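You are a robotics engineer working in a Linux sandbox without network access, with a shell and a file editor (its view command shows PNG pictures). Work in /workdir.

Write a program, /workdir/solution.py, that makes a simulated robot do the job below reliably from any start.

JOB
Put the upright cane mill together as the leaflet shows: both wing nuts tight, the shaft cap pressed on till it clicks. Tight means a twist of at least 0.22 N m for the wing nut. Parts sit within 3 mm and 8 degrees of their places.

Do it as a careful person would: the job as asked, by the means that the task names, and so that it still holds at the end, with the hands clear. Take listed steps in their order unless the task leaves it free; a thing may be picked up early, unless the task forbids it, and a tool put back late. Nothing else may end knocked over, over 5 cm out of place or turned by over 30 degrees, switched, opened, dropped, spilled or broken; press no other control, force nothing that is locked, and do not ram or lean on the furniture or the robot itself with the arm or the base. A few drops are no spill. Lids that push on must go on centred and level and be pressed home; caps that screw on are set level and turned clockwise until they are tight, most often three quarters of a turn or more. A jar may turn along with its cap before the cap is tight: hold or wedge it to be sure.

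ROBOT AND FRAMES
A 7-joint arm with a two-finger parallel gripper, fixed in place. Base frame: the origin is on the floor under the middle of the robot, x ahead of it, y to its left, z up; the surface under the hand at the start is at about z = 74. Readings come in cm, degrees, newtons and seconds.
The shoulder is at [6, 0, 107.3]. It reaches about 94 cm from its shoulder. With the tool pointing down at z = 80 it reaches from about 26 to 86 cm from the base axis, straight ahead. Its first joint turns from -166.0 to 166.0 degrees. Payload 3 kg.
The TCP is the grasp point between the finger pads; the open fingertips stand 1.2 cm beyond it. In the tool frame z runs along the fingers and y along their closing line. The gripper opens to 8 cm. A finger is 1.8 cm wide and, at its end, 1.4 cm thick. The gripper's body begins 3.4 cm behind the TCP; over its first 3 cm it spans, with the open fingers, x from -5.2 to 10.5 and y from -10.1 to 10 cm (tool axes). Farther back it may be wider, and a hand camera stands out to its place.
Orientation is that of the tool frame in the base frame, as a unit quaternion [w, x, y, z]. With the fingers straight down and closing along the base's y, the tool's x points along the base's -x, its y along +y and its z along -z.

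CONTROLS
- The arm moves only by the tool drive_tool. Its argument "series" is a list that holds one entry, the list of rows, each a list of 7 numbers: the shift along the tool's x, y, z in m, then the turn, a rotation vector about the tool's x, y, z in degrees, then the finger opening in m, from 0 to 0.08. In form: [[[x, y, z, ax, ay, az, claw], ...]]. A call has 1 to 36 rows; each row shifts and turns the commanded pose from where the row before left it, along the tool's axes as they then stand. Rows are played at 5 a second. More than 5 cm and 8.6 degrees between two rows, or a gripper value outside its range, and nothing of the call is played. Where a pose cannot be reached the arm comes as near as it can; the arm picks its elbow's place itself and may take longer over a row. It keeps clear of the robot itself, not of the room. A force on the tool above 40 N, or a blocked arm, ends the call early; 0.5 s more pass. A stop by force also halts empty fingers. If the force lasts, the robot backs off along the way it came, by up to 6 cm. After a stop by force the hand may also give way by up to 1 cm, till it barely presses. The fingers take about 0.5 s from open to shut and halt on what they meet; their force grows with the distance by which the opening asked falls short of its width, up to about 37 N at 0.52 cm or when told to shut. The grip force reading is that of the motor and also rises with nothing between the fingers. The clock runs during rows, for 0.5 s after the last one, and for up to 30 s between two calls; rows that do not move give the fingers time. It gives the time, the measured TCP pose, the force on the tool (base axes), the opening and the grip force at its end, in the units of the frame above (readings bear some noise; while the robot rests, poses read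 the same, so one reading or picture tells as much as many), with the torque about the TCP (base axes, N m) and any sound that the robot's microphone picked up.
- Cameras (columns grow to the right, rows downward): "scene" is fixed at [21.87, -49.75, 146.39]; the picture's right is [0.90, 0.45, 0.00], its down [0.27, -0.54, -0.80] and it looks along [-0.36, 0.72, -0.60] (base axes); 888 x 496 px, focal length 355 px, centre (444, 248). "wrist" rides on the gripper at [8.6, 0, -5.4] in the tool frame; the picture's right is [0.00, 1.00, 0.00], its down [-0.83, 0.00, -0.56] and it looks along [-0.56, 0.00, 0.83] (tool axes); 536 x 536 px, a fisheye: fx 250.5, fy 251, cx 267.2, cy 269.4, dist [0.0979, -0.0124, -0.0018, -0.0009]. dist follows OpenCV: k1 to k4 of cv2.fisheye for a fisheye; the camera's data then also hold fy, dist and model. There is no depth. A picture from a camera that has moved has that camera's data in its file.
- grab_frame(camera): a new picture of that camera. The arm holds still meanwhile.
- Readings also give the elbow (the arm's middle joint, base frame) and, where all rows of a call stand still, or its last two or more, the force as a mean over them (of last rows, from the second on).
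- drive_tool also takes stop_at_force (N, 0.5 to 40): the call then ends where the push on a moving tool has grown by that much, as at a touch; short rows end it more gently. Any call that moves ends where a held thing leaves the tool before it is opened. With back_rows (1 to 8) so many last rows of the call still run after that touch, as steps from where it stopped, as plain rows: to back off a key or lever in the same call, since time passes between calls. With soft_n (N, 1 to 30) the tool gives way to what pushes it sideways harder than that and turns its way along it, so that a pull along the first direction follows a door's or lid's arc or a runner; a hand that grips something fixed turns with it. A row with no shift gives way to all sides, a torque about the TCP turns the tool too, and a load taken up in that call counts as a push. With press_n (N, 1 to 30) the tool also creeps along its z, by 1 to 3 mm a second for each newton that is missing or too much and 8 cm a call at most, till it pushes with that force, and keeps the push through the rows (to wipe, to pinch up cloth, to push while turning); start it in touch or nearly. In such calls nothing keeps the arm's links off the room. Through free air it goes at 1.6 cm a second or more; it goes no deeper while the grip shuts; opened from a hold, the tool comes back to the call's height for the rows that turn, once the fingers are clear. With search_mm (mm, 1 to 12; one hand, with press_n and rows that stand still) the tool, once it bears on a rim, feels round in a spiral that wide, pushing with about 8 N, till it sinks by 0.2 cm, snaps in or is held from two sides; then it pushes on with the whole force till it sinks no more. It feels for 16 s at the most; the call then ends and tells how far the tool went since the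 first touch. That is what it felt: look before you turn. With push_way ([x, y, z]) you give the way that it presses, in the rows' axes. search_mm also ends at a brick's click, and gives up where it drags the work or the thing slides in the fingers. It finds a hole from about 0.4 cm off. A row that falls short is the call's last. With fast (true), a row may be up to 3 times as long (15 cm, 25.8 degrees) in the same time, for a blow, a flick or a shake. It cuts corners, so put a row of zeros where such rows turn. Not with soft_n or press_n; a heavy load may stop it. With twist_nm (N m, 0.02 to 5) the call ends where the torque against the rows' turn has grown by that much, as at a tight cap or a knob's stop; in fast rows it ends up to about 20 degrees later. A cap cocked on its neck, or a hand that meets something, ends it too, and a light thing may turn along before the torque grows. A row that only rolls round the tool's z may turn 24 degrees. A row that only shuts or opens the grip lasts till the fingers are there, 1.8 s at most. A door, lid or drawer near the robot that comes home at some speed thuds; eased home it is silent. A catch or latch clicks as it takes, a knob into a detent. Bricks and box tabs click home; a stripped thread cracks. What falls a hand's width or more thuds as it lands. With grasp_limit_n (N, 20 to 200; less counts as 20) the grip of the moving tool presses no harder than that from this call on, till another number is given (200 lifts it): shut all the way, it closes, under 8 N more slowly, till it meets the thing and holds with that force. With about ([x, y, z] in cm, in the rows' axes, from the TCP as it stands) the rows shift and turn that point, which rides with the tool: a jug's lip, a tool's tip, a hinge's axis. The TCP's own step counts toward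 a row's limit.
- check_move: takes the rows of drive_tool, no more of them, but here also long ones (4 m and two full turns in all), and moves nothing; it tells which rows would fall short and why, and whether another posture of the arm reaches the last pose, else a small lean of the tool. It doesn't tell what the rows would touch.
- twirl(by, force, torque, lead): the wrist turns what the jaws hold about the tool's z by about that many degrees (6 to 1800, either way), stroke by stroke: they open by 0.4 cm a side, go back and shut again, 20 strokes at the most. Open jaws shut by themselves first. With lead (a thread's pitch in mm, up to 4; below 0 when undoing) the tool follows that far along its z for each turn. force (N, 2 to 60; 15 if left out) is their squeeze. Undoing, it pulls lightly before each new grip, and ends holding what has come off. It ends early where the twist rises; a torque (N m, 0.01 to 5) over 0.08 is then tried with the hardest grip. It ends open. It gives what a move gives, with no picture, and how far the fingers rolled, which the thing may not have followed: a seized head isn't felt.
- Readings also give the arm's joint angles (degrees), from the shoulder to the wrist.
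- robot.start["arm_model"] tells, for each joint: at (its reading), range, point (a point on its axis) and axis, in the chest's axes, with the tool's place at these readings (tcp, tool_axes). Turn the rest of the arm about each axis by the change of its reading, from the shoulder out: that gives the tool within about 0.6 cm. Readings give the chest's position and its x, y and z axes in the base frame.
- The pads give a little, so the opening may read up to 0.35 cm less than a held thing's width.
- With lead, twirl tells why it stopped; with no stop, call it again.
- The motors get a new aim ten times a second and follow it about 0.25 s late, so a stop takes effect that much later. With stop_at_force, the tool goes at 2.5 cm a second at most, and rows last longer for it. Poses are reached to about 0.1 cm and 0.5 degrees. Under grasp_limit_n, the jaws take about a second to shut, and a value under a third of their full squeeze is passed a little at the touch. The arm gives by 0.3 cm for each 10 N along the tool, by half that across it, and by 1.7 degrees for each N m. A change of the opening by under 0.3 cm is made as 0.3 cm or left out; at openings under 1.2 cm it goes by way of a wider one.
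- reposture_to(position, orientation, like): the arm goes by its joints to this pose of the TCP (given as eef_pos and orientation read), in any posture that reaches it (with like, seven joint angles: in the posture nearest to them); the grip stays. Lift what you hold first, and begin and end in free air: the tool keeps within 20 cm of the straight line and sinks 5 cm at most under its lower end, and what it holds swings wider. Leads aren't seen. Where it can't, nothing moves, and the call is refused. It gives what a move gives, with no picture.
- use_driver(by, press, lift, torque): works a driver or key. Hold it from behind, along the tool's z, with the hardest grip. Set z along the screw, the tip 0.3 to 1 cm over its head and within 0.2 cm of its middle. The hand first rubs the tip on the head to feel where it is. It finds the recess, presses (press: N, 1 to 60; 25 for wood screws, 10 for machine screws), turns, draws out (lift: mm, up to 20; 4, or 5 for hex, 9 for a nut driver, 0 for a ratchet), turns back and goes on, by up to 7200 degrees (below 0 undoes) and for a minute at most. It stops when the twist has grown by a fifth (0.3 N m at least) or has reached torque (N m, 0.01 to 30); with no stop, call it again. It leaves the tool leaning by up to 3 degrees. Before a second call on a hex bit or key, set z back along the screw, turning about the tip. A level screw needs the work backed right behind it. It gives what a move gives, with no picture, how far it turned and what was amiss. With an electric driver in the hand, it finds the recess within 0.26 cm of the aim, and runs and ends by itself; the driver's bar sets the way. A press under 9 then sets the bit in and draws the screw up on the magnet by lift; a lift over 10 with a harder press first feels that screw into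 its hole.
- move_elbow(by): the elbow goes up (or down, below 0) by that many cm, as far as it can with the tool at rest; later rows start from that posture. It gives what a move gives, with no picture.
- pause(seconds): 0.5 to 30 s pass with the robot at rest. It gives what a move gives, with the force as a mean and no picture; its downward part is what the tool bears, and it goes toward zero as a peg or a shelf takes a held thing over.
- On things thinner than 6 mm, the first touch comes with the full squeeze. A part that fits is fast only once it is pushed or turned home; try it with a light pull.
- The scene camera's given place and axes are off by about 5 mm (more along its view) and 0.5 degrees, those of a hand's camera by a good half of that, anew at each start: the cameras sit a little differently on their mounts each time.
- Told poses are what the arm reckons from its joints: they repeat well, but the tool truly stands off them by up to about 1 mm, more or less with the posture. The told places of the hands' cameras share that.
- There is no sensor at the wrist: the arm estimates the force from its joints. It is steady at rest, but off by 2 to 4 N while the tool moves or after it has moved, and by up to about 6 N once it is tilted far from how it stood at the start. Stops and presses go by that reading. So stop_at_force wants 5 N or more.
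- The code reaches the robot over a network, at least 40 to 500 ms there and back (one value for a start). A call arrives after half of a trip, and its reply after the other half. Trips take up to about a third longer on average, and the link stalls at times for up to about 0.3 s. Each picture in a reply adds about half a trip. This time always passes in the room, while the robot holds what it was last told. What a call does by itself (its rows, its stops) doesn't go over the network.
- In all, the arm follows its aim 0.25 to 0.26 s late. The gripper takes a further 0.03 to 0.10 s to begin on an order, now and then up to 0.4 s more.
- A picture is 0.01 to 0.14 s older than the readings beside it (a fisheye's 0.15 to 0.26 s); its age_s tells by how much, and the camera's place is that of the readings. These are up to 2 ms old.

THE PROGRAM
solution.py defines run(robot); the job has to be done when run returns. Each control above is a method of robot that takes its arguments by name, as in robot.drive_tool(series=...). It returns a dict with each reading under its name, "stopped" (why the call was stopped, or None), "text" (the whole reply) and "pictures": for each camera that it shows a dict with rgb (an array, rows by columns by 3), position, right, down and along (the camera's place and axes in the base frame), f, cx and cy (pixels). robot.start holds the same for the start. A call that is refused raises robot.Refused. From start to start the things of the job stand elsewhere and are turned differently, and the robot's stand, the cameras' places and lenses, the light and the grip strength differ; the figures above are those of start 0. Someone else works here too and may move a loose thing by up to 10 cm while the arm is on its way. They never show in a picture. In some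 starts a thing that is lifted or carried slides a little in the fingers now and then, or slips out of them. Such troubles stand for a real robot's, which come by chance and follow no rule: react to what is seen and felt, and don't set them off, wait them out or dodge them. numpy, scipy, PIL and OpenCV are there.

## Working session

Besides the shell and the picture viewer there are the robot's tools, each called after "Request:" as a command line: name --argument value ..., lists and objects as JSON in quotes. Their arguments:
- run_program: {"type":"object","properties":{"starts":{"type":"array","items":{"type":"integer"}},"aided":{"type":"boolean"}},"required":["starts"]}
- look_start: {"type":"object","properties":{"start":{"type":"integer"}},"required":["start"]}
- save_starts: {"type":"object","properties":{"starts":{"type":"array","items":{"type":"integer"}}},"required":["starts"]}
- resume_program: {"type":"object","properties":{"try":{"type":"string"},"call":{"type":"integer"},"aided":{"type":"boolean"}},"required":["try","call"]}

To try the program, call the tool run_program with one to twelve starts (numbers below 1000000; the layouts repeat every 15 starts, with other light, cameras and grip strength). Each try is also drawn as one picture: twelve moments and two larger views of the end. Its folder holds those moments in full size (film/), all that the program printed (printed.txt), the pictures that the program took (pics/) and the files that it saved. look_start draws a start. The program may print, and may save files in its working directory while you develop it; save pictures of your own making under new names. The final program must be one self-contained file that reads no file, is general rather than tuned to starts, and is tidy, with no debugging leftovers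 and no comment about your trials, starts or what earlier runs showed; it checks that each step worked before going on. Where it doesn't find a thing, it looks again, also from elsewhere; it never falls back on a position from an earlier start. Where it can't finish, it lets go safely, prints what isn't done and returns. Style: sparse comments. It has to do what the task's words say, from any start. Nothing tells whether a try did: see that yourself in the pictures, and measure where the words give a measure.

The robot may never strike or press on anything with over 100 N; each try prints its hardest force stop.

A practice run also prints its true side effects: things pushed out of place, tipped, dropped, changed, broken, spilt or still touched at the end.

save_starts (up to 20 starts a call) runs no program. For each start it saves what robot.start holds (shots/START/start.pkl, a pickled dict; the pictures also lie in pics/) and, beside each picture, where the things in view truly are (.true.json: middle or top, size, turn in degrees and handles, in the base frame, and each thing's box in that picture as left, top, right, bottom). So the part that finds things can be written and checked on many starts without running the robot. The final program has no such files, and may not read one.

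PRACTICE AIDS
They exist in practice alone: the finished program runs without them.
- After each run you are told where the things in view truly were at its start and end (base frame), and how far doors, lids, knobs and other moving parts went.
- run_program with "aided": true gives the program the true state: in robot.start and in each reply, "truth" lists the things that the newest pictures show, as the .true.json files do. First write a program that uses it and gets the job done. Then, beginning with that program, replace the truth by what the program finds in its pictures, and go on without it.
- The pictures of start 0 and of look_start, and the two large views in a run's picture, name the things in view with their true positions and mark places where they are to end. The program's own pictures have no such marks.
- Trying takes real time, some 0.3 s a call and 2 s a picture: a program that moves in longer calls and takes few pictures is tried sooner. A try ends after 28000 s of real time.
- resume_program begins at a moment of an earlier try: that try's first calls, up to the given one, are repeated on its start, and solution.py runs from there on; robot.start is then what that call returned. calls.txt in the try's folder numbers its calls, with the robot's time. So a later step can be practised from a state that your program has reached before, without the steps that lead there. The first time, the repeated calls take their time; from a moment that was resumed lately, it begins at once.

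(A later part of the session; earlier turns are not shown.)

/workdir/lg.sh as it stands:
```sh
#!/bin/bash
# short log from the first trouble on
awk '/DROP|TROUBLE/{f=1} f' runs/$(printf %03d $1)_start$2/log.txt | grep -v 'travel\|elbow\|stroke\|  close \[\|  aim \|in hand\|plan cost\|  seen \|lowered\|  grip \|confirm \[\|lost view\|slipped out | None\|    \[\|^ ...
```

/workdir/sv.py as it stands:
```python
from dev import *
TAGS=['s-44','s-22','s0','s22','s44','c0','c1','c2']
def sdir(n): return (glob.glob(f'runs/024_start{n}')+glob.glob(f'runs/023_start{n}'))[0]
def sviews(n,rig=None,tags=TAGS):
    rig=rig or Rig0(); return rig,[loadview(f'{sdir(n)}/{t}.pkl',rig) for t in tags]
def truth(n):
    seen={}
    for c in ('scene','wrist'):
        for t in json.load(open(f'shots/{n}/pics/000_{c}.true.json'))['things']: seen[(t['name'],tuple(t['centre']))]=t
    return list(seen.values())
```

```bash
cd /workdir && cat src/g_grasps.py src/h_world.py
```

```text
# ---------------------------------------------------------------- ways to hold the parts

Grasp = collections.namedtuple('Grasp', 'tool width opening cost rough', defaults=[False])
PAD = 0.91
RELEASE = 0.7
HANDLE = (14.75, 0, 7.0)
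PITCHES = (0, 10, 20, 30, 40, -10, -20, -30, -40)


def hold(at, pitch=0.0, turn=0.0):
    """A tool pose in a part's frame with the pads' middle at that point; a pitch over 0 lowers the camera's side."""
    return shift(at) @ rz(turn) @ ry(-pitch) @ TOOL_DOWN @ shift(0, 0, -0.3)


def pad_drop(pitch):
    return PAD * (abs(np.cos(np.radians(pitch))) + abs(np.sin(np.radians(pitch))))


def pitch_cost(pitch):
    return abs(pitch) / 25


def grasps_above(floor, width, turns, pitches=PITCHES, at=(0, 0), play=1.2, cost=0.0):
    """Grasps whose pads stay above the height floor."""
    return [Grasp(hold([*at, floor + pad_drop(pitch)], pitch, turn), width, min(8.0, width + play), cost + pitch_cost(pitch))
            for pitch in pitches for turn in turns]


ROUND, FLATS = np.arange(0, 360, 15), np.arange(30, 360, 60)


def wing_grasps(T):
    """Grasps across the wing tips of a nut that lies on them; the pads reach down to the table."""
    grasps, tip = [], apply(T, [0, 0, 1.78])
    floor = apply(T, SHAPES['nut'].points)[:, 2].min()
    for pitch, turn in ((-38, 0), (-45, 0), (-31, 0), (30, 180), (0, 0), (0, 180), (-20, 0), (20, 180), (20, 0), (-20, 180)):
        tool = hold([0, 0, 0], pitch, heading(T[:3, 2]) + turn)
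        corner = apply(tool, [0.92 * np.sign(pitch), 0, 1.22])
        tool = shift([*tip[:2], floor + 0.12] - corner) @ tool
        grasps.append(Grasp(inv(T) @ tool, 4.3, 5.6, 0.3 * (pitch != -38)))
    return grasps


def lying_grasps(thing):
    """Grasps across the drum or the shaft of a roller that does not stand."""
    turn = heading(thing.pose[2, :3]) + 180
    places = [(z, 4.86, opening, range(54, 127, 6), abs(z - 5.6) / 3 + (7.5 - opening) / 2)
              for z in (5.0, 5.8, 6.6) for opening in (7.5, 6.0)]
    if thing.kind == 'short':
        places.append((9.3, 1.67, 3.4, range(30, 61, 6), 0.3))
    places += [(9.0, 1.67, 3.4, range(84, 127, 6), 3.0), (11.0, 1.38, 3.2, range(78, 127, 6), 4.5)]
    return [Grasp(hold([0, 0, z], side * pitch, turn + 90 * (1 - side)), width, opening, cost + pitch / 100)
            for z, width, opening, pitches, cost in places for pitch in pitches for side in (1, -1)]


def pinches(nut):
    """Rough grasps along the axis of a lying nut, good enough to move it on the table."""
    points, grasps = apply(nut.pose, nut.shape.points), []
    for side, skew in itertools.product((90, 270), (0, 10, -10, 20, -20)):
        turn = heading(nut.pose[:3, 2]) + side + skew
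        along, across, _ = apply(rz(-turn), points - nut.core).T
        across = across[np.abs(along) < PAD]
        middle, width = nut.core + toward(turn + 90) * (across.max() + across.min()) / 2, np.ptp(across)
        for pitch in (0, 15, 30, -15, -30, -45):
            tool = hold([*middle[:2], points[:, 2].min() + 0.15 + pad_drop(pitch)], pitch, turn)
            grasps.append(Grasp(inv(nut.pose) @ tool, width, width + 1.0, 0.9 + pitch_cost(pitch) / 2 + (skew / 15) ** 2, True))
    return grasps


def pivots(thing, axis):
    """Rough grasps that close along a level axis, so that the thing can be turned about it."""
    grasps, centre = [], apply(thing.pose, HANDLE) if thing.kind == 'crank' else thing.core
    for turn, pitch, aside, back in itertools.product((90, 270), (-55, -45, -35, -20, 0, 20, 30), (0, 0.5, -0.5), (0, 0.55)):
        tool = inv(thing.pose) @ hold(centre, pitch, heading(axis) + turn) @ shift(aside, 0, -back)
        x, y, z = apply(inv(tool), thing.shape.points).T
        width = np.ptp(y[np.maximum(np.abs(x), np.abs(z - 0.3)) < PAD])
        grasps.append(Grasp(tool, width, width + 1.2, pitch_cost(pitch) / 3 + abs(aside) + back / 2, True))
    return grasps


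def snatches(thing):
    """Rough grasps with a level closing line, for a thing that lies anyhow; the two pads should face each other's touch."""
    points, own, grasps = apply(thing.pose, thing.shape.points), Obstacles([(thing.shape, thing.pose)], -np.inf), []
    rises = np.arange(-0.3, min(points[:, 2].max() - thing.core[2], 3) + 0.3, 0.4)
    for turn, pitch, rise, aside in itertools.product(range(0, 180, 12), (0, 25, -25, 50, -50), rises, (0, 0.6, -0.6)):
        tool = hold(thing.core + UP * rise + toward(turn) * aside, pitch, turn)
        x, y, z = apply(inv(tool), points).T
        out = np.maximum(np.abs(x), np.abs(z - 0.3)) - PAD
        if (out < -0.15).sum() > 8:
            low, high = y[out < -0.15].min(), y[out < -0.15].max()
            width, slope = high - low, np.ptp(y[out < 0.3]) - (high - low)
            left, right = (np.c_[x, z][(out < -0.15) & (np.abs(y - side) < 0.06)] for side in (low, high))
            skew, tool = cKDTree(left).query(right)[0].min() / max(width, 0.1), tool @ shift(0, (low + high) / 2, 0)
            opening = width + slope + 0.9
            if slope < 0.25 and skew < 0.4 and 0.6 < width < 6.6 and min(
                    own.room(raised(tool, height), opening)[1] for height in (0, 1, 2)) > 0.15:
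                cost = 1 + 6 * skew + 6 * slope + pitch_cost(pitch) / 3 + (abs(aside) + abs(rise)) / 2
                grasps += [Grasp(inv(thing.pose) @ tool @ rz(side), width, opening, cost, True) for side in (0, 180)]
    return grasps


def presses(thing):
    """Poses in which the shut fingertips rest on top of a thing."""
    points = apply(thing.pose, thing.shape.points)
    top = points[points[:, 2] > points[:, 2].max() - 0.15].mean(0)
    if thing.kind == 'plate':
        top += 2.55 * thing.pose[:3, 0]
    grasps, tips = [], cuboid((-0.92, 0.92), (-1.3, 1.3), (1.22,))
    for turn, pitch, roll in itertools.product(ROUND, (0, 15, -15, 30, -30, 45, -45, -60), (0, 13, -13, 26, -26)):
        tool = hold([0, 0, 0], pitch, turn) @ rx(roll)
        ends = apply(tool, tips)
        lowest = ends[ends[:, 2] < ends[:, 2].min() + 0.01].mean(0)
        for aside in (0, 0.4, -0.4) if pitch == roll == 0 else (0,):
            cost = 0.5 * abs(aside) + 2 * pitch_cost(pitch) + abs(roll) / 5
            grasps.append(Grasp(inv(thing.pose) @ shift(top - lowest + toward(turn) * aside) @ tool, 0.0, 0.0, cost))
    return grasps


def grasps_for(thing):
    kind = thing.kind
    if kind == 'bush':
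        return grasps_above(1.55, 2.96, ROUND)
    if kind == 'gear':
        return grasps_above(1.35, 2.6, FLATS, play=1.4) + grasps_above(1.35, 2.96, FLATS - 30, cost=0.3)
    if kind == 'cap':
        return grasps_above(0.35, 2.25, ROUND)
    if kind == 'plate':
        return [grasp for x in (0, 1, 2, 3.2, -1, -2, -3.2)
                for grasp in grasps_above(0.15, 4.64, (0, 180), at=(x, 0), cost=abs(x) / 2)]
    if kind == 'crank':
        return grasps_above(2.0, 1.75, (0, 180), at=(6.5, 0), play=2.0)
    if kind == 'nut':
        return wing_grasps(thing.pose) if tilt_of(thing.pose) > 45 else grasps_above(0.9, 4.3, (90, 270))
    if thing.lying:
        return lying_grasps(thing)
    return grasps_above(8.75, 1.55, FLATS, play=2.0) if kind == 'short' else grasps_above(12.85, 1.1, FLATS, play=2.4)


def rough_grasps(thing):
    return grasps_for(thing) + (pinches(thing) if thing.kind == 'nut' and tilt_of(thing.pose) > 45 else [])


# ---------------------------------------------------------------- the work place

Seat = collections.namedtuple('Seat', 'kind x z turns entry base')
Move = collections.namedtuple('Move', 'grasp goal goals from_joints to_joints cost')
SIDES, MESH = (-PITCH, PITCH), 60 / TEETH
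STEPS = [[Seat('bush', x, 4.2, ROUND, 1.4, 'frame') for x in (0, *SIDES)],
         [Seat('long', 0, 4.4, range(0, 360, 60), 2.0, 'bush')],
         [Seat('short', x, 4.4, np.arange(MESH, 360, 60), 5.9, 'bush') for x in SIDES],
         [Seat('gear', 0, 12.4, (0, 180), 9.4, 'long')],
         [Seat('gear', x, 12.4, (MESH + 60, MESH + 240), 5.3, 'short') for x in SIDES],
         [Seat('plate', 0, POST_Z, (0, 180), 6.9, 'frame')],
         [Seat('bush', x, POST_Z, ROUND, 2.8 if x else 6.9, 'plate') for x in (0, *SIDES)],
         [Seat('nut', x, 16.95, ROUND, 0.95, 'frame') for x in (POST_X, -POST_X)],
         [Seat('crank', 0, 17.0, (0,), 4.7, 'long')],
         [Seat('cap', 0, 20.45, ROUND, 1.2, 'long')]]
SEATS = [seat for step in STEPS for seat in step]
GROUPS = [['rack'], ['leaflet'], ['crank'], ['plate'], ['gear'] * 3, ['bush'] * 6, ['cap'], ['long', 'short', 'short'], ['nut'] * 2]


def last_seat(thing):
    return [seat for seat in SEATS if seat.kind == thing.kind][-1]


@functools.lru_cache(None)
def padded(kind):
    """A standing roller topples at a touch, so the hand keeps clear of a stouter shape."""
    shape = Shape(grain=0.5)
    for solid in SHAPES[kind].solids:
        shape.body(solid.corners + 0.4 * unit(solid.corners * [1, 1, 0]))
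    return shape


def tilt_axis(thing):
    axis = np.cross(UP, thing.pose[:3, 2])
    return unit(axis if np.linalg.norm(axis) > 1e-3 else thing.pose[:3, 0])


def tipped(thing, tilt, axis=None):
    """The thing turned the shortest way to that tilt, on the floor z = 0 with its core over the origin."""
    T = spin((tilt_axis(thing) if axis is None else axis) * (tilt - tilt_of(thing.pose))) @ thing.pose
    T = shift(-apply(T, LOOKS[thing.kind].core)) @ T
    return raised(T, -apply(T, thing.shape.corners)[:, 2].min())


class World:
    """The things on the table and the plans to move them. A goal is a pair of a pose and its cost."""

    def __init__(self, kin):
        self.kin, self.things = kin, []
        self.cells = self.on_table = None

    @property
    def frame(self):
        return self.things[0].pose

    def loose(self, kind=None):
        return [thing for thing in self.things if not thing.seated and thing.kind not in FIXTURES and kind in (None, thing.kind)]

    def shapes(self, *without):
        return [(thing.shape, thing.pose) for thing in self.things if thing not in without]

    def around(self, point, *without, radius=22.0):
        return [thing for thing in self.things if thing not in without
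                and thing.shape.distance(apply(inv(thing.pose), point)) < radius]

    def blockers(self, point, *without):
        return [(thing.shape, thing.pose) for thing in self.around(point, *without, radius=14.0)]

    def obstacles(self, *without):
        return Obstacles([(padded(thing.kind) if thing.kind in ROLLERS and not thing.seated and tilt_of(thing.pose) < 30
                           else thing.shape, thing.pose) for thing in self.things if thing not in without], TABLE)

    def on_table_top(self, thing):
        return apply(thing.pose, thing.shape.corners)[:, 2].min() < TABLE + 0.6

    def on_mill(self, thing):
        x, y, _ = apply(inv(self.frame), thing.core)
        return abs(x) < 15 and abs(y) < 7 and not self.on_table_top(thing)

    def seated_in(self, seat):
        place = self.frame @ shift(seat.x, 0, seat.z)
        return next((thing for thing in self.things if thing.seated and thing.kind == seat.kind and gap(thing.pose, place) < 1.2), None)

    def done(self, seat):
        thing = self.seated_in(seat)
        return thing is not None and (thing.tight or seat.kind != 'nut')

    def open_seats(self):
        """The empty seats of the step in hand."""
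        return next(filter(None, ([seat for seat in step if not self.done(seat)] for step in STEPS)), [])

    def seat_goals(self, seat, turns=None):
        return [(self.frame @ shift(seat.x, 0, seat.z) @ rz(turn), 0.0) for turn in (seat.turns if turns is None else turns)]

    def inner_cells(self, margin, stride=1):
        inner = ndimage.distance_transform_edt(np.pad(self.on_table, 1))[1:-1, 1:-1] * CELL > margin
        return self.cells[::stride, ::stride][inner[::stride, ::stride]]

    def spare_spots(self, thing, count):
        """Roomy places on the table and their costs."""
        taken = np.vstack([apply(T, shape.points) for shape, T in self.shapes(thing)])
        spots = self.inner_cells(8, 5)
        reach = np.linalg.norm((spots - self.kin.shoulder)[:, :2], axis=1)
        room = cKDTree(taken[:, :2]).query(spots[:, :2])[0]
        costs = np.maximum(0, 13 - room) / 4 + np.maximum(0, np.abs(reach - 58) - 8) / 8 + np.linalg.norm(spots - thing.core, axis=1) / 60
        costs[room < min(np.linalg.norm(thing.shape.points - LOOKS[thing.kind].core, axis=1).max(), 4) + 2.5] = np.inf
        found = []
        while len(found) < count and np.isfinite(costs.min()):
            found.append((spots[costs.argmin()], costs.min()))
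            costs[np.linalg.norm(spots - found[-1][0], axis=1) < 8] = np.inf
        return found

    def spare_places(self, thing, tilt, count):
        """Pairs of a pose on the table for tipped(thing, tilt) and its cost."""
        obstacles, rest = self.obstacles(thing), tipped(thing, tilt)
        places = [(shift(spot) @ rz(turn), cost) for spot, cost in self.spare_spots(thing, count) for turn in range(0, 360, 30)]
        return [(T, cost) for T, cost in places if obstacles.near(T).gap_to(thing.shape, T @ rest) > 1.5]

    def later(self, seat):
        """The work place as it will be when the turn of a seat has come."""
        world = copy.copy(self)
        world.things = list(self.things)
        for other in SEATS[:SEATS.index(seat)]:
            if not self.seated_in(other):
                ghost = Thing(other.kind, self.seat_goals(other)[0][0])
                ghost.seated = True
                world.things = [thing for thing in world.things if thing.seated or thing.kind != other.kind or other.kind == seat.kind]
                world.things.append(ghost)
        return world

    def plan(self, thing, goals, grasps=None, without=(), held=False):
        """The cheapest way to take a thing to one of the goals, or None."""
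        if not goals:
            return None
        own, usable, costs = Obstacles([(thing.shape, np.eye(4))], -np.inf), [], []
        for grasp in grasps_for(thing) if grasps is None else grasps:
            if held or (thing.pose @ grasp.tool)[2, 2] < -0.5 and (goals[0][0] @ grasp.tool)[2, 2] < 0:
                room = min(own.room(shift(T[2, :3] * height) @ grasp.tool, 8)[0]
                           for T in (thing.pose, goals[0][0]) for height in (0, 3, 6))
                if held or np.isfinite(tightness(room + 0.5, np.inf)):
                    usable.append(grasp)
                    failed = sum(gap(T, thing.pose @ grasp.tool) < 1.5 and angle_between(T, thing.pose @ grasp.tool) < 25
                                 for T in thing.failures)
                    costs.append(0 if held else grasp.cost + tightness(room + 0.5, np.inf) + 1.5 * failed ** 2)
        if not usable:
            return None
        obstacles = self.obstacles(thing, *without)
        which, where = np.indices((len(usable), len(goals))).reshape(2, -1)
        picks = Stances(self.kin, obstacles, [thing.pose @ grasp.tool for grasp in usable], [grasp.opening for grasp in usable])
        if not held:
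            keep = np.isfinite(picks.costs[which])
            if keep.sum() > 9000:
                keep = np.isin(which, handiest(np.array(costs), picks, 3000 // len(goals)))
            which, where = which[keep], where[keep]
            if not keep.any():
                return None
        places = Stances(self.kin, obstacles, [goals[k][0] @ usable[g].tool for g, k in zip(which, where)],
                         [usable[g].width + RELEASE for g in which])
        legs = [(places, np.arange(len(which)))] if held else [(picks, which), (places, np.arange(len(which)))]
        i, cost = cheapest(np.array(costs)[which] + np.array([cost for _, cost in goals])[where], *legs)
        if np.isfinite(cost):
            return Move(usable[which[i]], goals[where[i]][0], goals, picks.joints(which[i]), places.joints(i), cost)

    def sits_in(self, thing, seat):
        return tilt_of(thing.pose) < 5 and gap(thing.pose, self.seat_goals(seat)[0][0]) < 0.5

    def to_seat(self, thing, seat, without=()):
        goals = self.seat_goals(seat, ROUND if thing.lying else None)
        if self.sits_in(thing, seat):
            goals = [min(goals, key=lambda goal: angle_between(goal[0], thing.pose))]
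        if not thing.lying or thing.kind in ROLLERS:
            return self.plan(thing, goals, without=without)

    def onward_cost(self, thing, pose, seat):
        move = self.later(seat).to_seat(Thing(thing.kind, pose), seat, (thing,))
        return move.cost if move else np.inf

    def fetcher(self, thing, seat):
        """A planner that takes a thing to a spare place from where it can go on to its seat."""
        tilt = tilt_of(thing.pose) if thing.kind == 'nut' else 90 * thing.lying
        places, known = [], {}
        for T, cost in self.spare_places(thing, tilt, 2):
            key = (T if tilt or thing.kind in ('plate', 'crank') else T[:, 3]).tobytes()
            if key not in known:
                known[key] = self.onward_cost(thing, T @ tipped(thing, tilt), seat)
            if np.isfinite(known[key]):
                places.append((T, cost + known[key]))

        def planner():
            rest = tipped(thing, tilt)
            return self.plan(thing, [(T @ rest, cost) for T, cost in places], rough_grasps(thing))
        return planner

    def righter(self, thing):
        """A planner that turns a fallen thing a quarter turn toward upright; the crank goes back on its rest."""
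        places = self.spare_places(thing, 90, 2)

        def planner():
            over = tilt_of(thing.pose) > 135
            if thing.kind == 'crank':
                goals = [(T @ resting('crank', 0, 9.9), cost + 3) for T, cost in places] + [(thing.first_pose, 0.0)]
                return self.plan(thing, goals, pivots(thing, thing.pose[:3, 0]))
            leans = (0, 5) if over and thing.kind == 'gear' else (0, 8, 15)
            moves = [self.plan(thing, [(T @ tipped(thing, 90 * over + lean, axis), cost + lean / 12)
                                       for lean in leans for T, cost in places], pivots(thing, axis))
                     for axis in (ring(1, 8) if tilt_of(thing.pose) > 179 else [tilt_axis(thing)])]
            return min(filter(None, moves), key=lambda move: move.cost, default=None)
        return planner

    def righting_cost(self, thing, pose):
        ghost, world = copy.copy(thing), copy.copy(self)
        ghost.pose, world.things = pose, [other for other in self.things if other is not thing]
        move = world.righter(ghost)()
        return min(move.cost, 12) / 2 if move else 8

    def rescuer(self, thing):
        """A planner that takes a thing however it can and lays it on a spare place, much as it lay."""
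        tilt = tilt_of(thing.pose)
        usual = min((abs(group[0][0]) for group in LOOKS[thing.kind].rests[:4] if len(group) == 1), key=lambda rest: abs(rest - tilt))
        places = self.spare_places(thing, usual, 2)
        if thing.fallen:
            places = [(T, cost + self.righting_cost(thing, T @ tipped(thing, usual))) for T, cost in places[::2]]
        return lambda: self.plan(thing, [(raised(T @ tipped(thing, lean), height), cost + abs(lean - usual) / 20 + 2 * height)
                                         for lean in (usual, tilt) for T, cost in places for height in (0, 0.6)], snatches(thing))

    def put_away(self, thing, grip, width):
        """The cheapest way to put the held thing on the table, if need be from a little above it."""
        tilts = (0, 90) if thing.kind in ROLLERS else (0, tilt_of(thing.pose))
        goals = [(raised(T @ tipped(thing, tilt), height), cost + k + 3 * height) for k, tilt in enumerate(tilts)
                 for T, cost in self.spare_places(thing, tilt, 3) for height in (0, 0.4, 1.0)]
        return self.plan(thing, goals, [Grasp(inv(grip), width, width + RELEASE, 0, True)], held=True)

    def can_take(self, thing, pose, without=()):
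        """The cost of taking a thing up if it lay at that pose."""
        ghost = Thing(thing.kind, pose)
        move = self.plan(ghost, [(pose, 0.0)], rough_grasps(ghost), (thing, *without))
        return move.cost if move else np.inf

    def dragger(self, thing):
        """A planner that slides a thing over the table to where it has more room."""
        others, slides = self.obstacles(thing).near(thing.pose), []
        taken, points = cKDTree(others.points[:, :2]), apply(thing.pose, thing.shape.points)
        middle = points[np.linalg.norm(points - thing.core, axis=1) < 3.5]
        inner, tight = cKDTree(self.inner_cells(3.5)[:, :2]), min(others.gap_to(thing.shape, thing.pose), 0.3)
        for way in ring(1, 16):
            for slide in np.arange(1, 11)[:, None] * way:
                core = thing.core + slide
                if others.gap_to(thing.shape, shift(slide) @ thing.pose) < tight - 0.05 or inner.query(core[:2])[0] > CELL:
                    break
                room, reach = taken.query((middle + slide)[:, :2])[0].min(), np.linalg.norm((core - self.kin.shoulder)[:2])
                slides.append((slide, max(0, 6 - room) + np.linalg.norm(slide) / 6 + max(0, reach - 75) / 3))
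        chosen = []
        for slide, cost in sorted(slides, key=lambda slide: slide[1]):
            if len(chosen) < 8 and all(np.linalg.norm(slide - other) > 1.9 for other, _ in chosen):
                chosen.append((slide, cost + min(6, self.can_take(thing, shift(slide) @ thing.pose) / 2)))

        def planner():
            goals = [(shift(slide) @ thing.pose, cost) for slide, cost in chosen]
            while move := self.plan(thing, goals, presses(thing)):
                if all(min(others.room(between(thing.pose, move.goal, t) @ move.grasp.tool, 0)) > 0 for t in (0.25, 0.5, 0.75)):
                    return move
                goals = [goal for goal in goals if goal[0] is not move.goal]
        return planner
```

```bash
cd /workdir && cat src/j_look.py src/z_run.py; cat t_dev.py
```

```text
# ---------------------------------------------------------------- looking round

def green_bearing(view, shoulder):
    """The bearing of the dark green parts as seen from the shoulder, or None."""
    red, green, blue = cv2.GaussianBlur(view.rgb, (0, 0), 1).transpose(2, 0, 1) + 4.0
    mask = ndimage.binary_opening((green > 1.4 * red) & (green > 1.12 * blue) & (green < 130), iterations=2)
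    points = view.on_level(np.argwhere(mask)[:, ::-1], TABLE + 3) - shoulder
    points = points[np.hypot(points[:, 0], points[:, 1]) < 85]
    return heading(np.median(points, 0)) if len(points) > 300 else None


class Surveyor:
    """Moves the hand through free air and keeps the picture of the work place up to date."""

    def __init__(self, robot, arm):
        self.robot, self.arm, self.kin = robot, arm, arm.kin
        self.world = World(self.kin)
        self.held = self.grip = self.width = self.aimed = self.bearing = None

    def travel(self, T, joints=None, claw=None):
        arm = self.arm
        joints = (self.kin.solve(T[None]) if joints is None else self.kin.inverse([T], joints))[0][0]
        load = self.held and (self.held.shape, self.grip)
        obstacles, widest = self.world.obstacles(self.held), max(arm.opening, claw or 0)
        path = route(self.kin, obstacles, (arm.tool, arm.joints), (T, joints), widest, load)
        clear = 0
        while claw is not None and clear < len(path) - 1 and min(obstacles.room(path[clear], widest, True)) < 0.6:
            clear += 1
        if clear and not arm.follow(path[:clear + 1], rest=0) or not arm.follow(path[clear:], claw=claw):
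            raise Trouble(f'stopped on the way: {arm.stopped}')
        self.note(f'    travel {arm.joints.round()} for {joints.round()} off {gap(arm.tool, T):.2f} {angle_between(T, arm.tool):.1f} {(arm.stopped or "")[:50]}')
        if abs(arm.joints[2]) > abs(joints[2]) + 35:
            arm.raise_elbow()
            self.note(f'    elbow {arm.joints.round()} off {gap(arm.tool, T):.2f} {angle_between(T, arm.tool):.1f} {(arm.stopped or "")[:50]}')
        if gap(arm.tool, T) > 1.3 or angle_between(T, arm.tool) > 5:
            raise Trouble('the arm fell short of its goal')

    def look_from(self, offset, reach, height=34.0):
        bearing = self.bearing + offset
        self.travel(shift(*self.kin.shoulder[:2], TABLE + height) @ rz(bearing) @ shift(reach, 0, 0) @ TOOL_DOWN, claw=8)
        return self.arm.look()

    def sweep(self):
        stations = [(offset, 68 if offset % 30 == 0 else 50) for offset in range(-45, 46, 15)]
        if wrap(heading(self.arm.tool[:3, 3] - self.kin.shoulder) - self.bearing) > 0:
            stations.reverse()
        return [self.look_from(*station) for station in stations]

    def find_bearing(self):
        pictures = self.robot.start['pictures']
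        for view in (View(pictures['wrist'], self.arm), View(pictures['scene'])):
            found = green_bearing(view, self.kin.shoulder)
            if found is not None:
                return found
        self.bearing = heading(self.arm.tool[:3, 3] - self.kin.shoulder)
        for offset in (0, 50, -50):
            found = green_bearing(self.look_from(offset, 50), self.kin.shoulder)
            if found is not None:
                return found
        raise Trouble('the mill is not in sight')

    def inspect(self, point, count=2, lowest=15):
        """Close pictures of a point from different sides."""
        poses = np.array([shift(*point[:2], TABLE + height) @ rz(yaw) @ shift(-back, 0, 0) @ ry(-pitch) @ TOOL_DOWN
                          for yaw in range(0, 360, 30) for back, pitch in ((0, 0), (7, 0), (13, 15))
                          for height in (max(point[2] - TABLE + 10, lowest), lowest + 6, lowest + 12)])
        stances = Stances(self.kin, self.world.obstacles(), poses, np.full(len(poses), 8.0), spare=2.0)
        eyes = (poses @ self.arm.mount)[:, :3, 3]
        targets = point + ring(1.0, 6, 0.5)
        hidden = [np.any([shape.hides(apply(inv(T), targets), apply(inv(T), eye)) for shape, T in self.world.shapes()
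                          if 0 < shape.distance(apply(inv(T), point[None]))[0] - 0.3 < 20] or [targets[:, 0] > np.inf], 0).mean()
                  for eye in eyes]
        costs, views = np.linalg.norm(eyes - point, axis=1) / 8 + 3 * np.array(hidden), []
        for _ in range(count):
            turning = np.abs(stances.angles[stances.index] - self.arm.joints).max(1) / 150
            i, cost = cheapest(costs + turning, (stances, np.arange(len(poses))))
            if np.isfinite(cost):
                self.travel(poses[i], stances.joints(i), claw=8)
                views.append(self.arm.look())
                costs += 3 * ramp(unit(eyes - point) @ unit(eyes[i] - point), 0.6, 1)
        return views

    def scan(self, views, around=None, radius=15.0, skip=()):
        cells, allowed = self.world.cells, self.world.on_table
        for point in skip:
            allowed = allowed & (np.linalg.norm((cells - point)[..., :2], axis=-1) > 3)
        if around is not None:
            near = np.linalg.norm((cells - around)[..., :2], axis=-1) < radius
            box = ndimage.find_objects(near.astype(int))[0] if near.any() else np.s_[:, :]
            cells, allowed = cells[box], (allowed & near)[box]
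        scan = Scan(views, cells, allowed)
        for thing in self.world.things:
            if around is None or thing.shape.distance(apply(inv(thing.pose), around)) < radius + 15:
                scan.add(thing.kind, thing.pose)
        return scan

    def take_stock(self):
        world, arm = self.world, self.arm
        self.bearing = self.find_bearing()
        views = self.sweep()
        arm.average_mount()
        arm.tone = table_tone(views)
        grid = np.mgrid[18:98:CELL, -75:75:CELL, 0:1].transpose(1, 2, 3, 0)[:, :, 0]
        world.cells = apply(shift(*self.kin.shoulder[:2], TABLE) @ rz(self.bearing), grid)
        world.on_table = np.linalg.norm(grid, axis=-1) < 95
        top = self.scan(views).table_outline()
        world.on_table = Solid(np.vstack([top - 9 * UP, top + 9 * UP])).distance(world.cells) < 0
        world.things = self.scan(views).search(['frame'])
        if not world.things:
            raise Trouble('the frame of the mill is not in sight')
        fitted = [[FRAME, world.frame]]
        calibrate(arm, views, fitted, fingers=False)
        find_pads(arm, views)
        calibrate(arm, views, fitted, reaches=(4, 3, 2, 1.5, 1.5))
        world.things[0].pose = fitted[0][1]
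        scan = self.scan(views)
        for kinds in GROUPS:
            world.things += scan.search(kinds, RACK_Z if kinds == ['crank'] else 0.0)
        self.recalibrate(views)
        inspected = []
        for kinds in sorted(GROUPS, key=lambda kinds: kinds[0] not in ROLLERS):
            self.make_sure(kinds, views, inspected)
        views += self.inspect(apply(world.frame, UP * BOSS_Z), 2)
        self.recalibrate(views)
        for thing in world.loose():
            blockers = world.blockers(thing.core, thing)
            for doubt in (0.2,) if thing.sure or thing.kind not in ROLLERS else (0.8, 0.4):
                refit(thing, best_views(views, thing.core, blockers, 4 if thing.sure else 7), blockers, doubt)

    def recalibrate(self, views):
        things = [thing for thing in self.world.things
                  if thing.kind == 'frame' or thing.kind in ('bush', 'plate', 'short') and thing.sure]
        fitted = [[thing.shape, thing.pose] for thing in things]
        calibrate(self.arm, views, fitted, reaches=(4, 3, 2, 1.5))
        for thing, (_, T) in zip(things, fitted):
            thing.pose = T

    def make_sure(self, kinds, views, inspected):
        """Looks closer at doubtful finds, and from elsewhere for missing ones."""
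        world = self.world
        elsewhere = [world.frame @ [x, y, 1.0, 1] for x, y in ((-6, 9), (6, -9), (6, 9), (-6, -9), (-25, 0), (25, 0))]
        for _ in range(4):
            group = [thing for thing in world.things if thing.kind in kinds and not thing.seated]
            doubts = [thing.core for thing in group if not thing.sure
                      and all(np.linalg.norm(thing.core - point) > 3 for point in inspected)]
            if not doubts and len(group) == len(kinds):
                return
            for point in doubts or [elsewhere.pop(0)[:3] for _ in range(min(2, len(elsewhere)))]:
                views += self.inspect(point, 3 if kinds[0] in ROLLERS else 2)
                inspected.append(point)
            world.things = [thing for thing in world.things if thing not in group]
            world.things += self.scan(views).search(kinds, RACK_Z if kinds == ['crank'] else 0.0)

    def colour_at(self, thing, view):
        """How much of the thing's colour a picture shows in its place, or None if that is hidden."""
        points = apply(thing.pose, probes(thing.kind)[0])
        seen = view.sees(points, self.world.blockers(thing.core, thing))
        if seen.mean() > 0.3:
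            return view.sample(view.project(points[seen]), colours(view)[LOOKS[thing.kind].colours[0]]).mean() / 255

    def seems_gone(self, thing, view):
        colour = self.colour_at(thing, view)
        return colour is not None and colour < 0.25 and edge_share(
            thing.shape, thing.pose, [view], self.world.blockers(thing.core, thing)) < 0.25

    def find_again(self, thing, point):
        """Looks for a thing that has been moved or has fallen, first near a point and then all over the table."""
        world, rejected = self.world, []
        self.note(f'looking for the {thing.kind} near {point.round(1)}')
        if thing in world.things:
            world.things.remove(thing)
        point = np.array([*point[:2], TABLE])
        views = self.inspect(point, 2, lowest=26)
        for radius in (16.0, 32.0, 200.0):
            if radius > 100:
                views += self.sweep()
            for _ in range(3):
                best = self.likeliest(thing.kind, views, point, radius, [other.core for other in rejected])
                self.note(f'  {radius} {best and (best.core.round(1), round(tilt_of(best.pose)), f"{best.score:.2f} {best.share:.2f}")}')
                if best is None:
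                    break
                best = self.look_closer(best, views)
                self.note(f'  close {(best.core.round(1), round(tilt_of(best.pose)), f"{best.score:.2f} {best.share:.2f}")} view {getattr(views[-1], "n", 0)}')
                if best.score + best.share > (1.22 if thing.kind == 'nut' else 1.45):
                    return self.take_for(thing, best, views)
                rejected.append(best)
        best = best_of(other for other in rejected if other.share > 0.28 and other.score > 0.85)
        if best is None:
            raise Trouble(f'a {thing.kind} is nowhere in sight')
        return self.take_for(thing, best, views)

    def take_for(self, thing, find, views):
        thing.pose, thing.score, thing.seated = find.pose, find.score, False
        blockers = self.world.blockers(thing.core)
        refit(thing, best_views(views, thing.core, blockers), blockers, 0.2)
        self.world.things.append(thing)
        return views

    def look_closer(self, find, views):
        """Adds close pictures of a find and gives the best account of it."""
        world, kind = self.world, find.kind
        world.things.append(find)
        try:
            views += self.inspect(find.core, 3 if world.on_mill(find) else 2)
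        finally:
            world.things.remove(find)
        best, scan = self.likeliest(kind, views, find.core, 6.0, [], False), self.scan(views, find.core, 6.0)
        if best is None or best.score + best.share < 2.0:
            others = [scan.polish(kind, find.pose), scan.anyhow(kind, (best or find).core)]
            self.note(f'    {[t and (t.core.round(1), round(tilt_of(t.pose)), f"{t.score:.2f} {t.share:.2f}") for t in [best] + others]}')
            for other in others:
                other.score -= 0.1
            best = best_of([best, *others])
        return best

    def likeliest(self, kind, views, point, radius, skip, aloft=True):
        """The best find on the table, on the rack or on the mill, or None."""
        world, found = self.world, []
        floors = [(0.0, None), (RACK_Z, 'rack'), (TRAY_Z, 'frame')]
        floors += [(POST_Z + 1.4, 'plate')] * any(thing.kind == 'plate' and thing.seated for thing in world.things)
        for floor, base in floors:
            scan = self.scan(views, point, radius, skip)
            for thing in world.things:
                if thing.kind == base:
                    scan.allowed = scan.allowed & (thing.shape.distance(apply(inv(thing.pose), scan.cells + UP * (floor - 0.1))) < 0.3)
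            if not floor:
                found += [scan.on_axis(kind, world.seat_goals(seat)[0][0], seat.entry) for seat in world.open_seats()
                          if seat.kind == kind and np.linalg.norm((world.seat_goals(seat)[0][0][:3, 3] - point)[:2]) < radius]
            if base == 'frame' and aloft and scan.allowed.any():
                spot = scan.aloft(kind, np.arange(TRAY_Z + 0.5, 25, 0.8))
                found += [] if spot is None else [scan.anyhow(kind, spot)]
            if scan.allowed.any():
                found += scan.search([kind], floor)
        return best_of(thing for thing in found if thing.score > 0.7 and all(np.linalg.norm(thing.core - at) > 1 for at in skip))

    def review(self, point, views):
        """After a fall, looks whether the parts round about are still in their places."""
        for thing in self.world.around(point, radius=25.0):
            if thing.kind not in FIXTURES and all(self.seems_gone(thing, view) for view in
                                                  best_views(views, thing.core, self.world.blockers(thing.core, thing), 2)):
                self.find_again(thing, thing.core)

    def note(self, text):
        pass


def run(robot):
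    cv2.setNumThreads(1)
    job = Job(robot, Arm(robot, robot.start))
    try:
        job.take_stock()
        job.assemble()
    except Exception as trouble:
        print(f'Stopped: {trouble}')
    job.stand_clear()
    undone = job.left_undone()
    print('Not done: ' + ', '.join(undone) if undone else 'The mill is assembled.')


# ---- dev harness
import pickle, time, traceback
np.set_printoptions(precision=2, suppress=True, linewidth=200)
LOG = open('log.txt', 'w')
class DevArm(Arm):
    n = 0; t = 0; calls = 0
    def read(s, reply):
        Arm.read(s, reply); s.t = reply['t']; s.calls += 1
        if 'heard' in s.text or s.stopped and 'changed by as much' not in s.stopped and 'torque grew' not in s.stopped:
            print('%4.0f    ! %s %s' % (s.t, s.stopped or '', [l for l in s.text.split('\n') if 'heard' in l]), s.tool[:3, 3], s.force, s.opening, file=LOG, flush=True)
    def look(s):
        picture = s.robot.grab_frame(camera='wrist')['pictures']['wrist']; s.calls += 1
        s.mounts.append(inv(s.tool) @ camera_pose(picture))
        d = dict(picture); d['grip'] = s.opening; d['mount'] = s.mount; d['told_mount'] = s.told_mount; s.n += 1
        w = s.job.world
        d['things'] = [(t.kind, t.pose, t.score, t.seated) for t in w.things]; d['joints'] = s.joints; d['call'] = s.calls - 1
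        d['held'] = s.job.held and (w.things.index(s.job.held), s.job.grip)
        pickle.dump(d, open('v%03d.pkl' % s.n, 'wb'))
        v = View(picture, s, s.opening); v.n = s.n
        return v
def dump(job, name):
    w = job.world
    pickle.dump(dict(things=[(t.kind, t.pose, t.score, t.seated) for t in w.things], cells=w.cells.astype(np.float32), on_table=w.on_table,
                     mount=job.arm.mount, told_mount=job.arm.told_mount, tone=job.arm.tone, bearing=job.bearing, kin=job.kin.__dict__), open(name + '.pkl', 'wb'))
class DevJob(Job):
    troubles = 0
    def note(s, text):
        s.troubles += text.startswith('TROUBLE')
        print('%4.0f %s' % (s.arm.t, text), file=LOG, flush=True)
    def take_stock(s):
        Job.take_stock(s); dump(s, 'world')
        for t in s.world.things: s.note('%s %s %.0f %.0f %.2f' % (t.kind, t.core, yaw_of(t.pose), tilt_of(t.pose), t.score))
STATE = None
def restore(robot):
    import base64, zlib
    S = pickle.loads(zlib.decompress(base64.b64decode(STATE)))
    arm = DevArm.__new__(DevArm); arm.robot = robot; arm.kin = Kinematics.__new__(Kinematics); arm.kin.__dict__.update(S['kin'])
    arm.heard = ''; arm.read(robot.start); arm.claw = 0 if S['held'] else arm.opening; arm.mounts = []; arm.mount, arm.told_mount = S['mount'], S['told_mount']
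    job = arm.job = DevJob(robot, arm); w = job.world; arm.tone, job.bearing = S['tone'], S['bearing']
    grid = np.mgrid[18:98:CELL, -75:75:CELL, 0:1].transpose(1, 2, 3, 0)[:, :, 0]
    w.cells = apply(shift(*arm.kin.shoulder[:2], TABLE) @ rz(job.bearing), grid); w.on_table = S['on_table']
    for k, T, sc, seated in S['things']:
        t = Thing(k, T, sc); t.seated = seated; w.things.append(t)
    if S['last'] is not None: w.things[S['last']].seated = True
    if S['held']: job.held, job.grip, job.width = w.things[S['held'][0]], S['held'][1], arm.opening
    dump(job, 'world')
    return arm, job
def body(job):
    job.assemble()
def run(robot):
    t0 = time.process_time(); end = 'ok'; cv2.setNumThreads(1)
    if STATE: arm, job = restore(robot)
    else: arm = DevArm(robot, robot.start); job = arm.job = DevJob(robot, arm)
    try:
        if not STATE: job.take_stock()
        body(job)
    except Exception as e:
        end = repr(e); job.note(traceback.format_exc()[-700:])
    print(end, '| seated', sum(t.seated for t in job.world.things), 'troubles', job.troubles, 'pics', arm.n, 'cpu %.0f' % (time.process_time() - t0), 'MB', __import__('resource').getrusage(0).ru_maxrss // 1024)
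```

```bash
cd /workdir && grep -n "nut" runs/034_start96/log.txt | cut -c1-160 | head -40; echo; sed -n '/^ 6[4-9][0-9] /p' runs/034_start96/log.txt | cut -c1-260 | head -70; head -30 runs/034_start96/log.txt | grep -v travel | cut -c1-100; cat e33.py; cat rv.py
```

```text
43: 167 nut [47.61 79.82 74.7 ] 170 117 0.92
44: 167 nut [64.06 57.21 74.7 ] -174 117 0.92
189: 650 fetch nut from [64.1 57.2 74.7]
192: 672 fetch nut from [64.1 57.2 74.7]
195: 694 looking for the nut near [64.1 57.2 74.7]
249: 948 mount nut from [65.3 36.1 74.7]
251: 954   seen nut moved [-0.02 -0.04  0.  ] turn [-0.   -0.    0.87] share 0.44 colour 0.85
261: 981 tighten nut from [45.7 42.  92.1]
263: 988   nut [-0.05  0.01] 5.8 0.28 j7 -28.7 view 109
290:<run_path>.Trouble: no nut can be reached

 647   lowered [ 0.   -0.07 -0.05] F [-0.8  0.2  0.4] 
 650   confirm [0.01 0.04 0.  ] 0.0 0.55  view 77
 650 fetch nut from [64.1 57.2 74.7]
 669    ! stopped in row 24: the force on the tool passed its limit at 40 N (the readings are from after the stop); the commanded pose is now the measured one [] [64.12 58.16 86.38] [-1.1  2.4  0.1] 5.64
 669 TROUBLE stopped on the way: stopped in row 24: the force on the tool passed its limit at 40 N (the readings are from after the stop); the commanded pose is now the measured one | stopped in row 24: the force on the tool passed its limit at 40 N (the readi
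 672 fetch nut from [64.1 57.2 74.7]
 692    ! stopped in row 33: the force on the tool passed its limit at 40 N (the readings are from after the stop); the commanded pose is now the measured one [] [63.97 58.31 80.44] [-1.3  0.4  0.6] 5.64
 692 TROUBLE stopped on the way: stopped in row 33: the force on the tool passed its limit at 40 N (the readings are from after the stop); the commanded pose is now the measured one | stopped in row 33: the force on the tool passed its limit at 40 N (the readi
 694 looking for the nut near [64.1 57.2 74.7]
 699     travel [45. 47.  6. 58. -5. 75. 50.] for [48. 47.  0. 59.  0. 75. 48.] off 0.07 0.3 
 167 frame [37.43 50.15 76.99] -45 0 1.02
 167 rack [ 7.82 59.89 76.6 ] -40 0 1.52
 167 leaflet [33.67 10.06 79.  ] 135 0 1.24
 167 crank [ 2.75 56.26 79.5 ] -40 0 1.53
 167 plate [26.66 33.74 74.7 ] -39 0 1.50
 167 gear [36.66 36.65 75.1 ] 26 0 1.35
from e10 import *
from rv import Shot,rdir
np.set_printoptions(precision=2,suppress=True,linewidth=200)
import sys
r,s,n=map(int,sys.argv[1:4]); kind=sys.argv[4]; xy=list(map(float,sys.argv[5:7]))
w=Shot(rdir(r,s),n).world; t=min(w.loose(kind),key=lambda t:np.linalg.norm(t.core[:2]-xy))
L=[x for x in w.things if x.kind=='leaflet'][0]
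print(t.core,'frame',apply(inv(w.frame),t.core),'leaflet',apply(inv(L.pose),t.core),np.linalg.norm((t.core-w.kin.shoulder)[:2]),tilt_of(t.pose),'shoulder in leaflet', apply(inv(L.pose),w.kin.shoulder))
ob=w.obstacles(t); print('gap',ob.gap_to(t.shape,t.pose),'edge',cKDTree(w.inner_cells(3.5)[:,:2]).query(t.core[:2])[0])
for f in (w.righter,w.dragger,w.rescuer):
    t0=time.time(); m=f(t)(); print(f.__name__,m and (m.cost,(m.goal-t.pose)[:3,3]),time.time()-t0)
for name,G in (('press',presses(t)),('grasp',grasps_for(t)),('snatch',snatches(t))):
    st=Stances(w.kin,ob,[t.pose@g.tool for g in G],[g.opening for g in G]); n0=np.isfinite(st.costs).sum()
    for i in range(len(G)): st.rate(i)
    print(name,len(G),n0,np.isfinite(st.costs).sum(),st.costs.min())
from sv import *
def rdir(run,start): return glob.glob(f'runs/{run:03d}_start{start}')[0]
class Shot:
    """A logged picture with the world as it then stood."""
    def __init__(s,d,n):
        s.p=p=load(f'{d}/v{n:03d}.pkl'); W=load(f'{d}/world.pkl') if glob.glob(f'{d}/world.pkl') else None
        s.rig=Rig0(); s.rig.mount,s.rig.told_mount=(W['mount'],W['told_mount']) if W else (p['mount'],p['told_mount'])
        s.view=View(p,s.rig,p['grip']); s.view.n=n
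        s.kin=Kinematics(load('shots/0/start.pkl'))
        s.world=w=World(s.kin)
        if W: s.kin.__dict__.update(W.get('kin',{})); w.cells,w.on_table=W['cells'].astype(float),W['on_table']; s.tone=s.rig.tone=W['tone']
        for k,T,sc,seated in p['things']:
            t=Thing(k,T,sc); t.seated=seated; w.things.append(t)
        s.held=p['held'] and w.things[p['held'][0]]; s.grip=p['held'] and p['held'][1]; s.joints=p['joints']
        if s.held: s.held.pose=s.view.tool@s.grip
    def job(s):
        j=Job.__new__(Job); j.world,j.kin,j.tone,j.held,j.grip=s.world,s.kin,s.tone,s.held or None,s.grip; j.note=print; return j
    def image(s,size=420,half=None,kinds=None,centre=None,g=.8):
        items=[(t.shape,t.pose) for t in s.world.things if kinds is None or t.kind in kinds]
        im=overlay(s.view,items,size,centre=((268,268) if half is None else (267,330)) if centre is None else centre,half=half or 268,g=g)
        cv2.putText(im,'v%d'%s.view.n,(4,16),0,.5,(255,255,0),1); return im
def sheet(d,ns,cols=3,**k): save('v/a.png',[Shot(d,n).image(**k) for n in ns],cols)
```

```bash
cd /workdir && ./lg.sh 34 97 200 | head -70; ls runs/034_start97 | head -20
```

```text
 359 TROUBLE the nut slipped out | 
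 369   16.0 ([64.2, -3.6, 74.8]), 97, '1.29 0.47')
 383   close ([64.2, -3.5, 74.8]), 97, '1.33 0.47') view 38
 383 fetch nut from [64.2 -3.5 74.8]
 431   16.0 ([ 47.7, -28.2,  74.8]), 97, '1.32 0.49')
 441   close ([ 47.7, -28.2,  74.8]), 97, '1.29 0.49') view 44
 441 mount long from [66.6 58.4 78.9]
 469    ! 
 469 TROUBLE stopped on the way: 
 478   16.0 ([66.4, 58.1, 78.9]), 0, '1.62 0.61')
 485   close ([66.4, 58.2, 79. ]), 0, '1.53 0.61') view 51
 485 mount long from [66.4 58.2 79. ]
 516 mount short from [47.3 18.6 79. ]
 540   stuck view 59
 558   felt: the tool went since the first touch: [0.03, 0.0, -0.17]
 562 fetch short from [66.5 50.9 76.4]
 627 mount short from [ 55.3 -42.7  76.4]
 663   stuck view 68
 680   felt: the tool went since the first touch: [0.03, -0.05, -0.06]
 685    !  ['heard: thud, thud'] [57.24  8.84 94.21] [-1.5  2.9 -2.5] 2.59
 699   confirm again [ 0.03 -0.    0.  ] 0.3 0.10
 710   16.0 ([47.5, 20.6, 78.9]), 0, '0.80 0.07')
 737   close ([49. , 20. , 80.8]), 18, '0.35 0.10') view 75
 737   16.0 None
 737   32.0 ([55.9, 27. , 93.2]), 103, '0.71 0.23')
 784   close ([57.2, 26.3, 94.1]), 12, '0.41 0.14') view 78
 784   32.0 None
 836   200.0 None
 836 TROUBLE a short is nowhere in sight | None
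 879   16.0 None
 879   32.0 ([25.9, 22.7, 76.4]), 90, '0.86 0.30')
 919   close ([24.1, 21.3, 78.7]), 37, '0.28 0.15') view 89
 919   32.0 None
 976   200.0 ([ 33.4, -29.1,  78.6]), 32, '0.89 0.07')
1017   close ([ 33.2, -28.8,  78.5]), 30, '0.16 0.10') view 98
1017   200.0 None
<run_path>.Trouble: a short is nowhere in sight

calls.txt
film
film.png
log.txt
pics
printed.txt
solution.py
v001.pkl
v002.pkl
v003.pkl
v004.pkl
v005.pkl
v006.pkl
v007.pkl
v008.pkl
v009.pkl
v010.pkl
v011.pkl
v012.pkl
v013.pkl
```

```bash
cd /workdir && sed -n '189,262p' runs/034_start96/log.txt | grep -v 'stroke' | cut -c1-150 | head -40; sed -n '275,292p' runs/034_start96/log.txt | cut -c1-200; head -46 runs/034_start96/log.txt | grep -v travel | cut -c1-100; grep -n "669\.\|66[5-9]\.[0-9]" runs/034_start96/calls.txt | cut -c1-200 | head
```

```text
 650 fetch nut from [64.1 57.2 74.7]
 669    ! stopped in row 24: the force on the tool passed its limit at 40 N (the readings are from after the stop); the commanded pose is now the meas
 669 TROUBLE stopped on the way: stopped in row 24: the force on the tool passed its limit at 40 N (the readings are from after the stop); the command
 672 fetch nut from [64.1 57.2 74.7]
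 692    ! stopped in row 33: the force on the tool passed its limit at 40 N (the readings are from after the stop); the commanded pose is now the meas
 692 TROUBLE stopped on the way: stopped in row 33: the force on the tool passed its limit at 40 N (the readings are from after the stop); the command
 694 looking for the nut near [64.1 57.2 74.7]
 699     travel [45. 47.  6. 58. -5. 75. 50.] for [48. 47.  0. 59.  0. 75. 48.] off 0.07 0.3 
 704     travel [ 20.  58.  27.  44.  -8.  80. -84.] for [ 32.  57.   0.  42.  15.  81. -90.] off 0.12 0.1 
 704   16.0 (array([78.9, 58.7, 74.7]), 117, '1.00 0.26')
 709     travel [ 26.  56.  14.  64.  -7.  47. -23.] for [ 34.  55.   0.  64.   8.  48. -30.] off 0.06 0.2 
 713     travel [48. 67. -4. 41. -8. 61. 50.] for [ 47.  68.  -1.  40. -12.  62.  51.] off 0.14 0.3 
 713     [(array([74. , 52.7, 74.7]), 117, '0.91 0.18'), (array([78.9, 58.7, 74.7]), 121, '0.71 0.17'), (array([74.9, 52.8, 74. ]), 119, '-0.13 0.20')
 713   close (array([74. , 52.7, 74.7]), 117, '0.91 0.18') view 81
 713   16.0 (array([64.2, 61.3, 74.7]), 117, '0.93 0.16')
 721     travel [44. 56.  6. 60. -6. 65. 20.] for [48. 56.  0. 59.  0. 65. 18.] off 0.12 0.2 
 725     travel [ 20.  47.  23.  83.  -6.  44. -51.] for [ 37.  44.   0.  82.  16.  45. -63.] off 0.05 0.3 
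 725     [(array([59.3, 65.9, 74.7]), 117, '0.86 0.15'), (array([64.2, 61.2, 75.1]), 118, '0.78 0.22'), (array([58.3, 65.8, 75.4]), 41, '0.94 0.31')]
 725   close (array([59.3, 65.9, 74.7]), 117, '0.86 0.15') view 83
 725   16.0 (array([56.2, 67.6, 74.7]), 117, '0.89 0.19')
 736     travel [ 42.  60.  16.  54. -15.  69. -34.] for [ 50.  58.   0.  54.   0.  67. -40.] off 0.09 0.3 
 740     travel [56. 66.  4. 40. -3. 74. 58.] for [57. 66.  0. 40. -0. 74. 57.] off 0.10 0.3 
 740     [(array([57.9, 66.9, 74.7]), 117, '0.96 0.25'), (array([56. , 67.2, 75. ]), 117, '0.75 0.19'), (array([56.9, 67.3, 75.2]), 38, '0.98 0.36')]
 740   close (array([57.9, 66.9, 74.7]), 117, '0.96 0.25') view 85
 740   32.0 (array([49.1, 75.3, 74.7]), 117, '0.91 0.17')
 758     travel [ 55.  63.  12.  46. -11.  71.   4.] for [60. 63.  0. 46.  0. 71.  0.] off 0.03 0.2 
 762     travel [ 73.  62.  -3.  50. -13.  64.  76.] for [ 71.  62.  -0.  50. -15.  64.  77.] off 0.04 0.1 
 762     [(array([49.4, 74.9, 74.7]), 117, '0.90 0.16'), (array([48.9, 75.5, 74.8]), 127, '0.83 0.22'), (array([49.2, 74.9, 75.2]), 52, '0.83 0.21')]
 762   close (array([49.4, 74.9, 74.7]), 117, '0.90 0.16') view 87
 762   32.0 (array([48.1, 83.2, 74.7]), 117, '0.89 0.14')
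 782     travel [ 68.  61.   3.  53. -15.  55.  47.] for [ 70.  60.  -0.  54. -11.  54.  46.] off 0.05 0.4 
 786     travel [ 44.  59.  23.  61. -13.  50. -28.] for [ 58.  57.   0.  61.  10.  50. -38.] off 0.07 0.5 
 786     [(array([48.4, 83.5, 74.7]), 117, '0.91 0.13'), (array([48.1, 83.1, 74.7]), 119, '0.84 0.13'), (array([47.7, 82.8, 74.7]), 81, '0.87 0.17')]
 786   close (array([48.4, 83.5, 74.7]), 117, '0.91 0.13') view 89
 786   32.0 (array([52.5, 78.8, 74.7]), 117, '0.91 0.17')
 808     travel [ 39.  56.  23.  67. -13.  48. -32.] for [ 53.  54.   0.  66.  12.  48. -44.] off 0.06 0.2 
 811     travel [ 64.  53.   2.  67. -14.  48.  43.] for [ 66.  53.  -0.  67. -11.  48.  42.] off 0.08 0.2 
 811     [(array([48.8, 75.3, 74.7]), 117, '0.93 0.19'), (array([52.4, 78.8, 74.8]), 110, '0.86 0.20'), (array([48.7, 75.2, 75.7]), 29, '0.89 0.28')]
 811   close (array([48.8, 75.3, 74.7]), 117, '0.93 0.19') view 91
 825     travel [ 74. -10.  28. 127.   5.  62.  -4.] for [103.  -8.  -0. 127.  -0.  62.  -0.] off 0.09 0.0 
1102   stroke 180 z 16.29 w 1.56 M [-0.05 -0.19 -0.11] F [-5.8  2.3  0.6] 
1110   stroke 179 z 16.23 w 1.64 M [ 0.02 -0.31  0.39] F [-7.8 -1.4  4.7] 
1118   stroke 30 z 16.17 w 1.85 M [-0.09  0.04  0.97] F [-0.4  0.5  3.5] 
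1121 Traceback (most recent call last):
  File "solution.py", line 2608, in run
    body(job)
    ~~~~^^^^^
  File "solution.py", line 2601, in body
    job.assemble()
    ~~~~~~~~~~~~^^
  File "solution.py", line 2532, in assemble
    self.work_on(seat)
    ~~~~~~~~~~~~^^^^^^
  File "solution.py", line 2519, in work_on
    raise Trouble(f'no {seat.kind} can be reached')
<run_path>.Trouble: no nut can be reached

 167 frame [37.43 50.15 76.99] -45 0 1.02
 167 rack [ 7.82 59.89 76.6 ] -40 0 1.52
 167 leaflet [33.67 10.06 79.  ] 135 0 1.24
 167 crank [ 2.75 56.26 79.5 ] -40 0 1.53
 167 plate [26.66 33.74 74.7 ] -39 0 1.50
 167 gear [36.66 36.65 75.1 ] 26 0 1.35
 167 gear [61.85  6.3  75.1 ] -9 0 1.29
 167 gear [78.37 26.66 75.1 ] -137 0 1.23
 167 bush [47.78 29.84 75.34] 83 0 1.56
 167 bush [57.15 29.17 75.34] 73 0 1.55
 167 bush [46.27 17.07 75.34] -38 0 1.55
 167 bush [53.81 38.33 75.34] 104 0 1.55
 167 bush [50.01  8.08 75.34] 54 0 1.50
 167 bush [54.92 12.41 75.34] 4 0 1.36
 167 short [16.68 84.07 78.9 ] 40 0 1.52
 167 short [29.78 78.19 78.9 ] -130 0 1.45
 167 long [29.13 67.78 78.9 ] 9 0 1.37
 167 cap [48.52 61.41 74.97] -102 0 1.26
 167 nut [47.61 79.82 74.7 ] 170 117 0.92
 167 nut [64.06 57.21 74.7 ] -174 117 0.92
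 167 mount bush from [53.8 38.3 75.3]
301:301 669.4 s drive_tool
```

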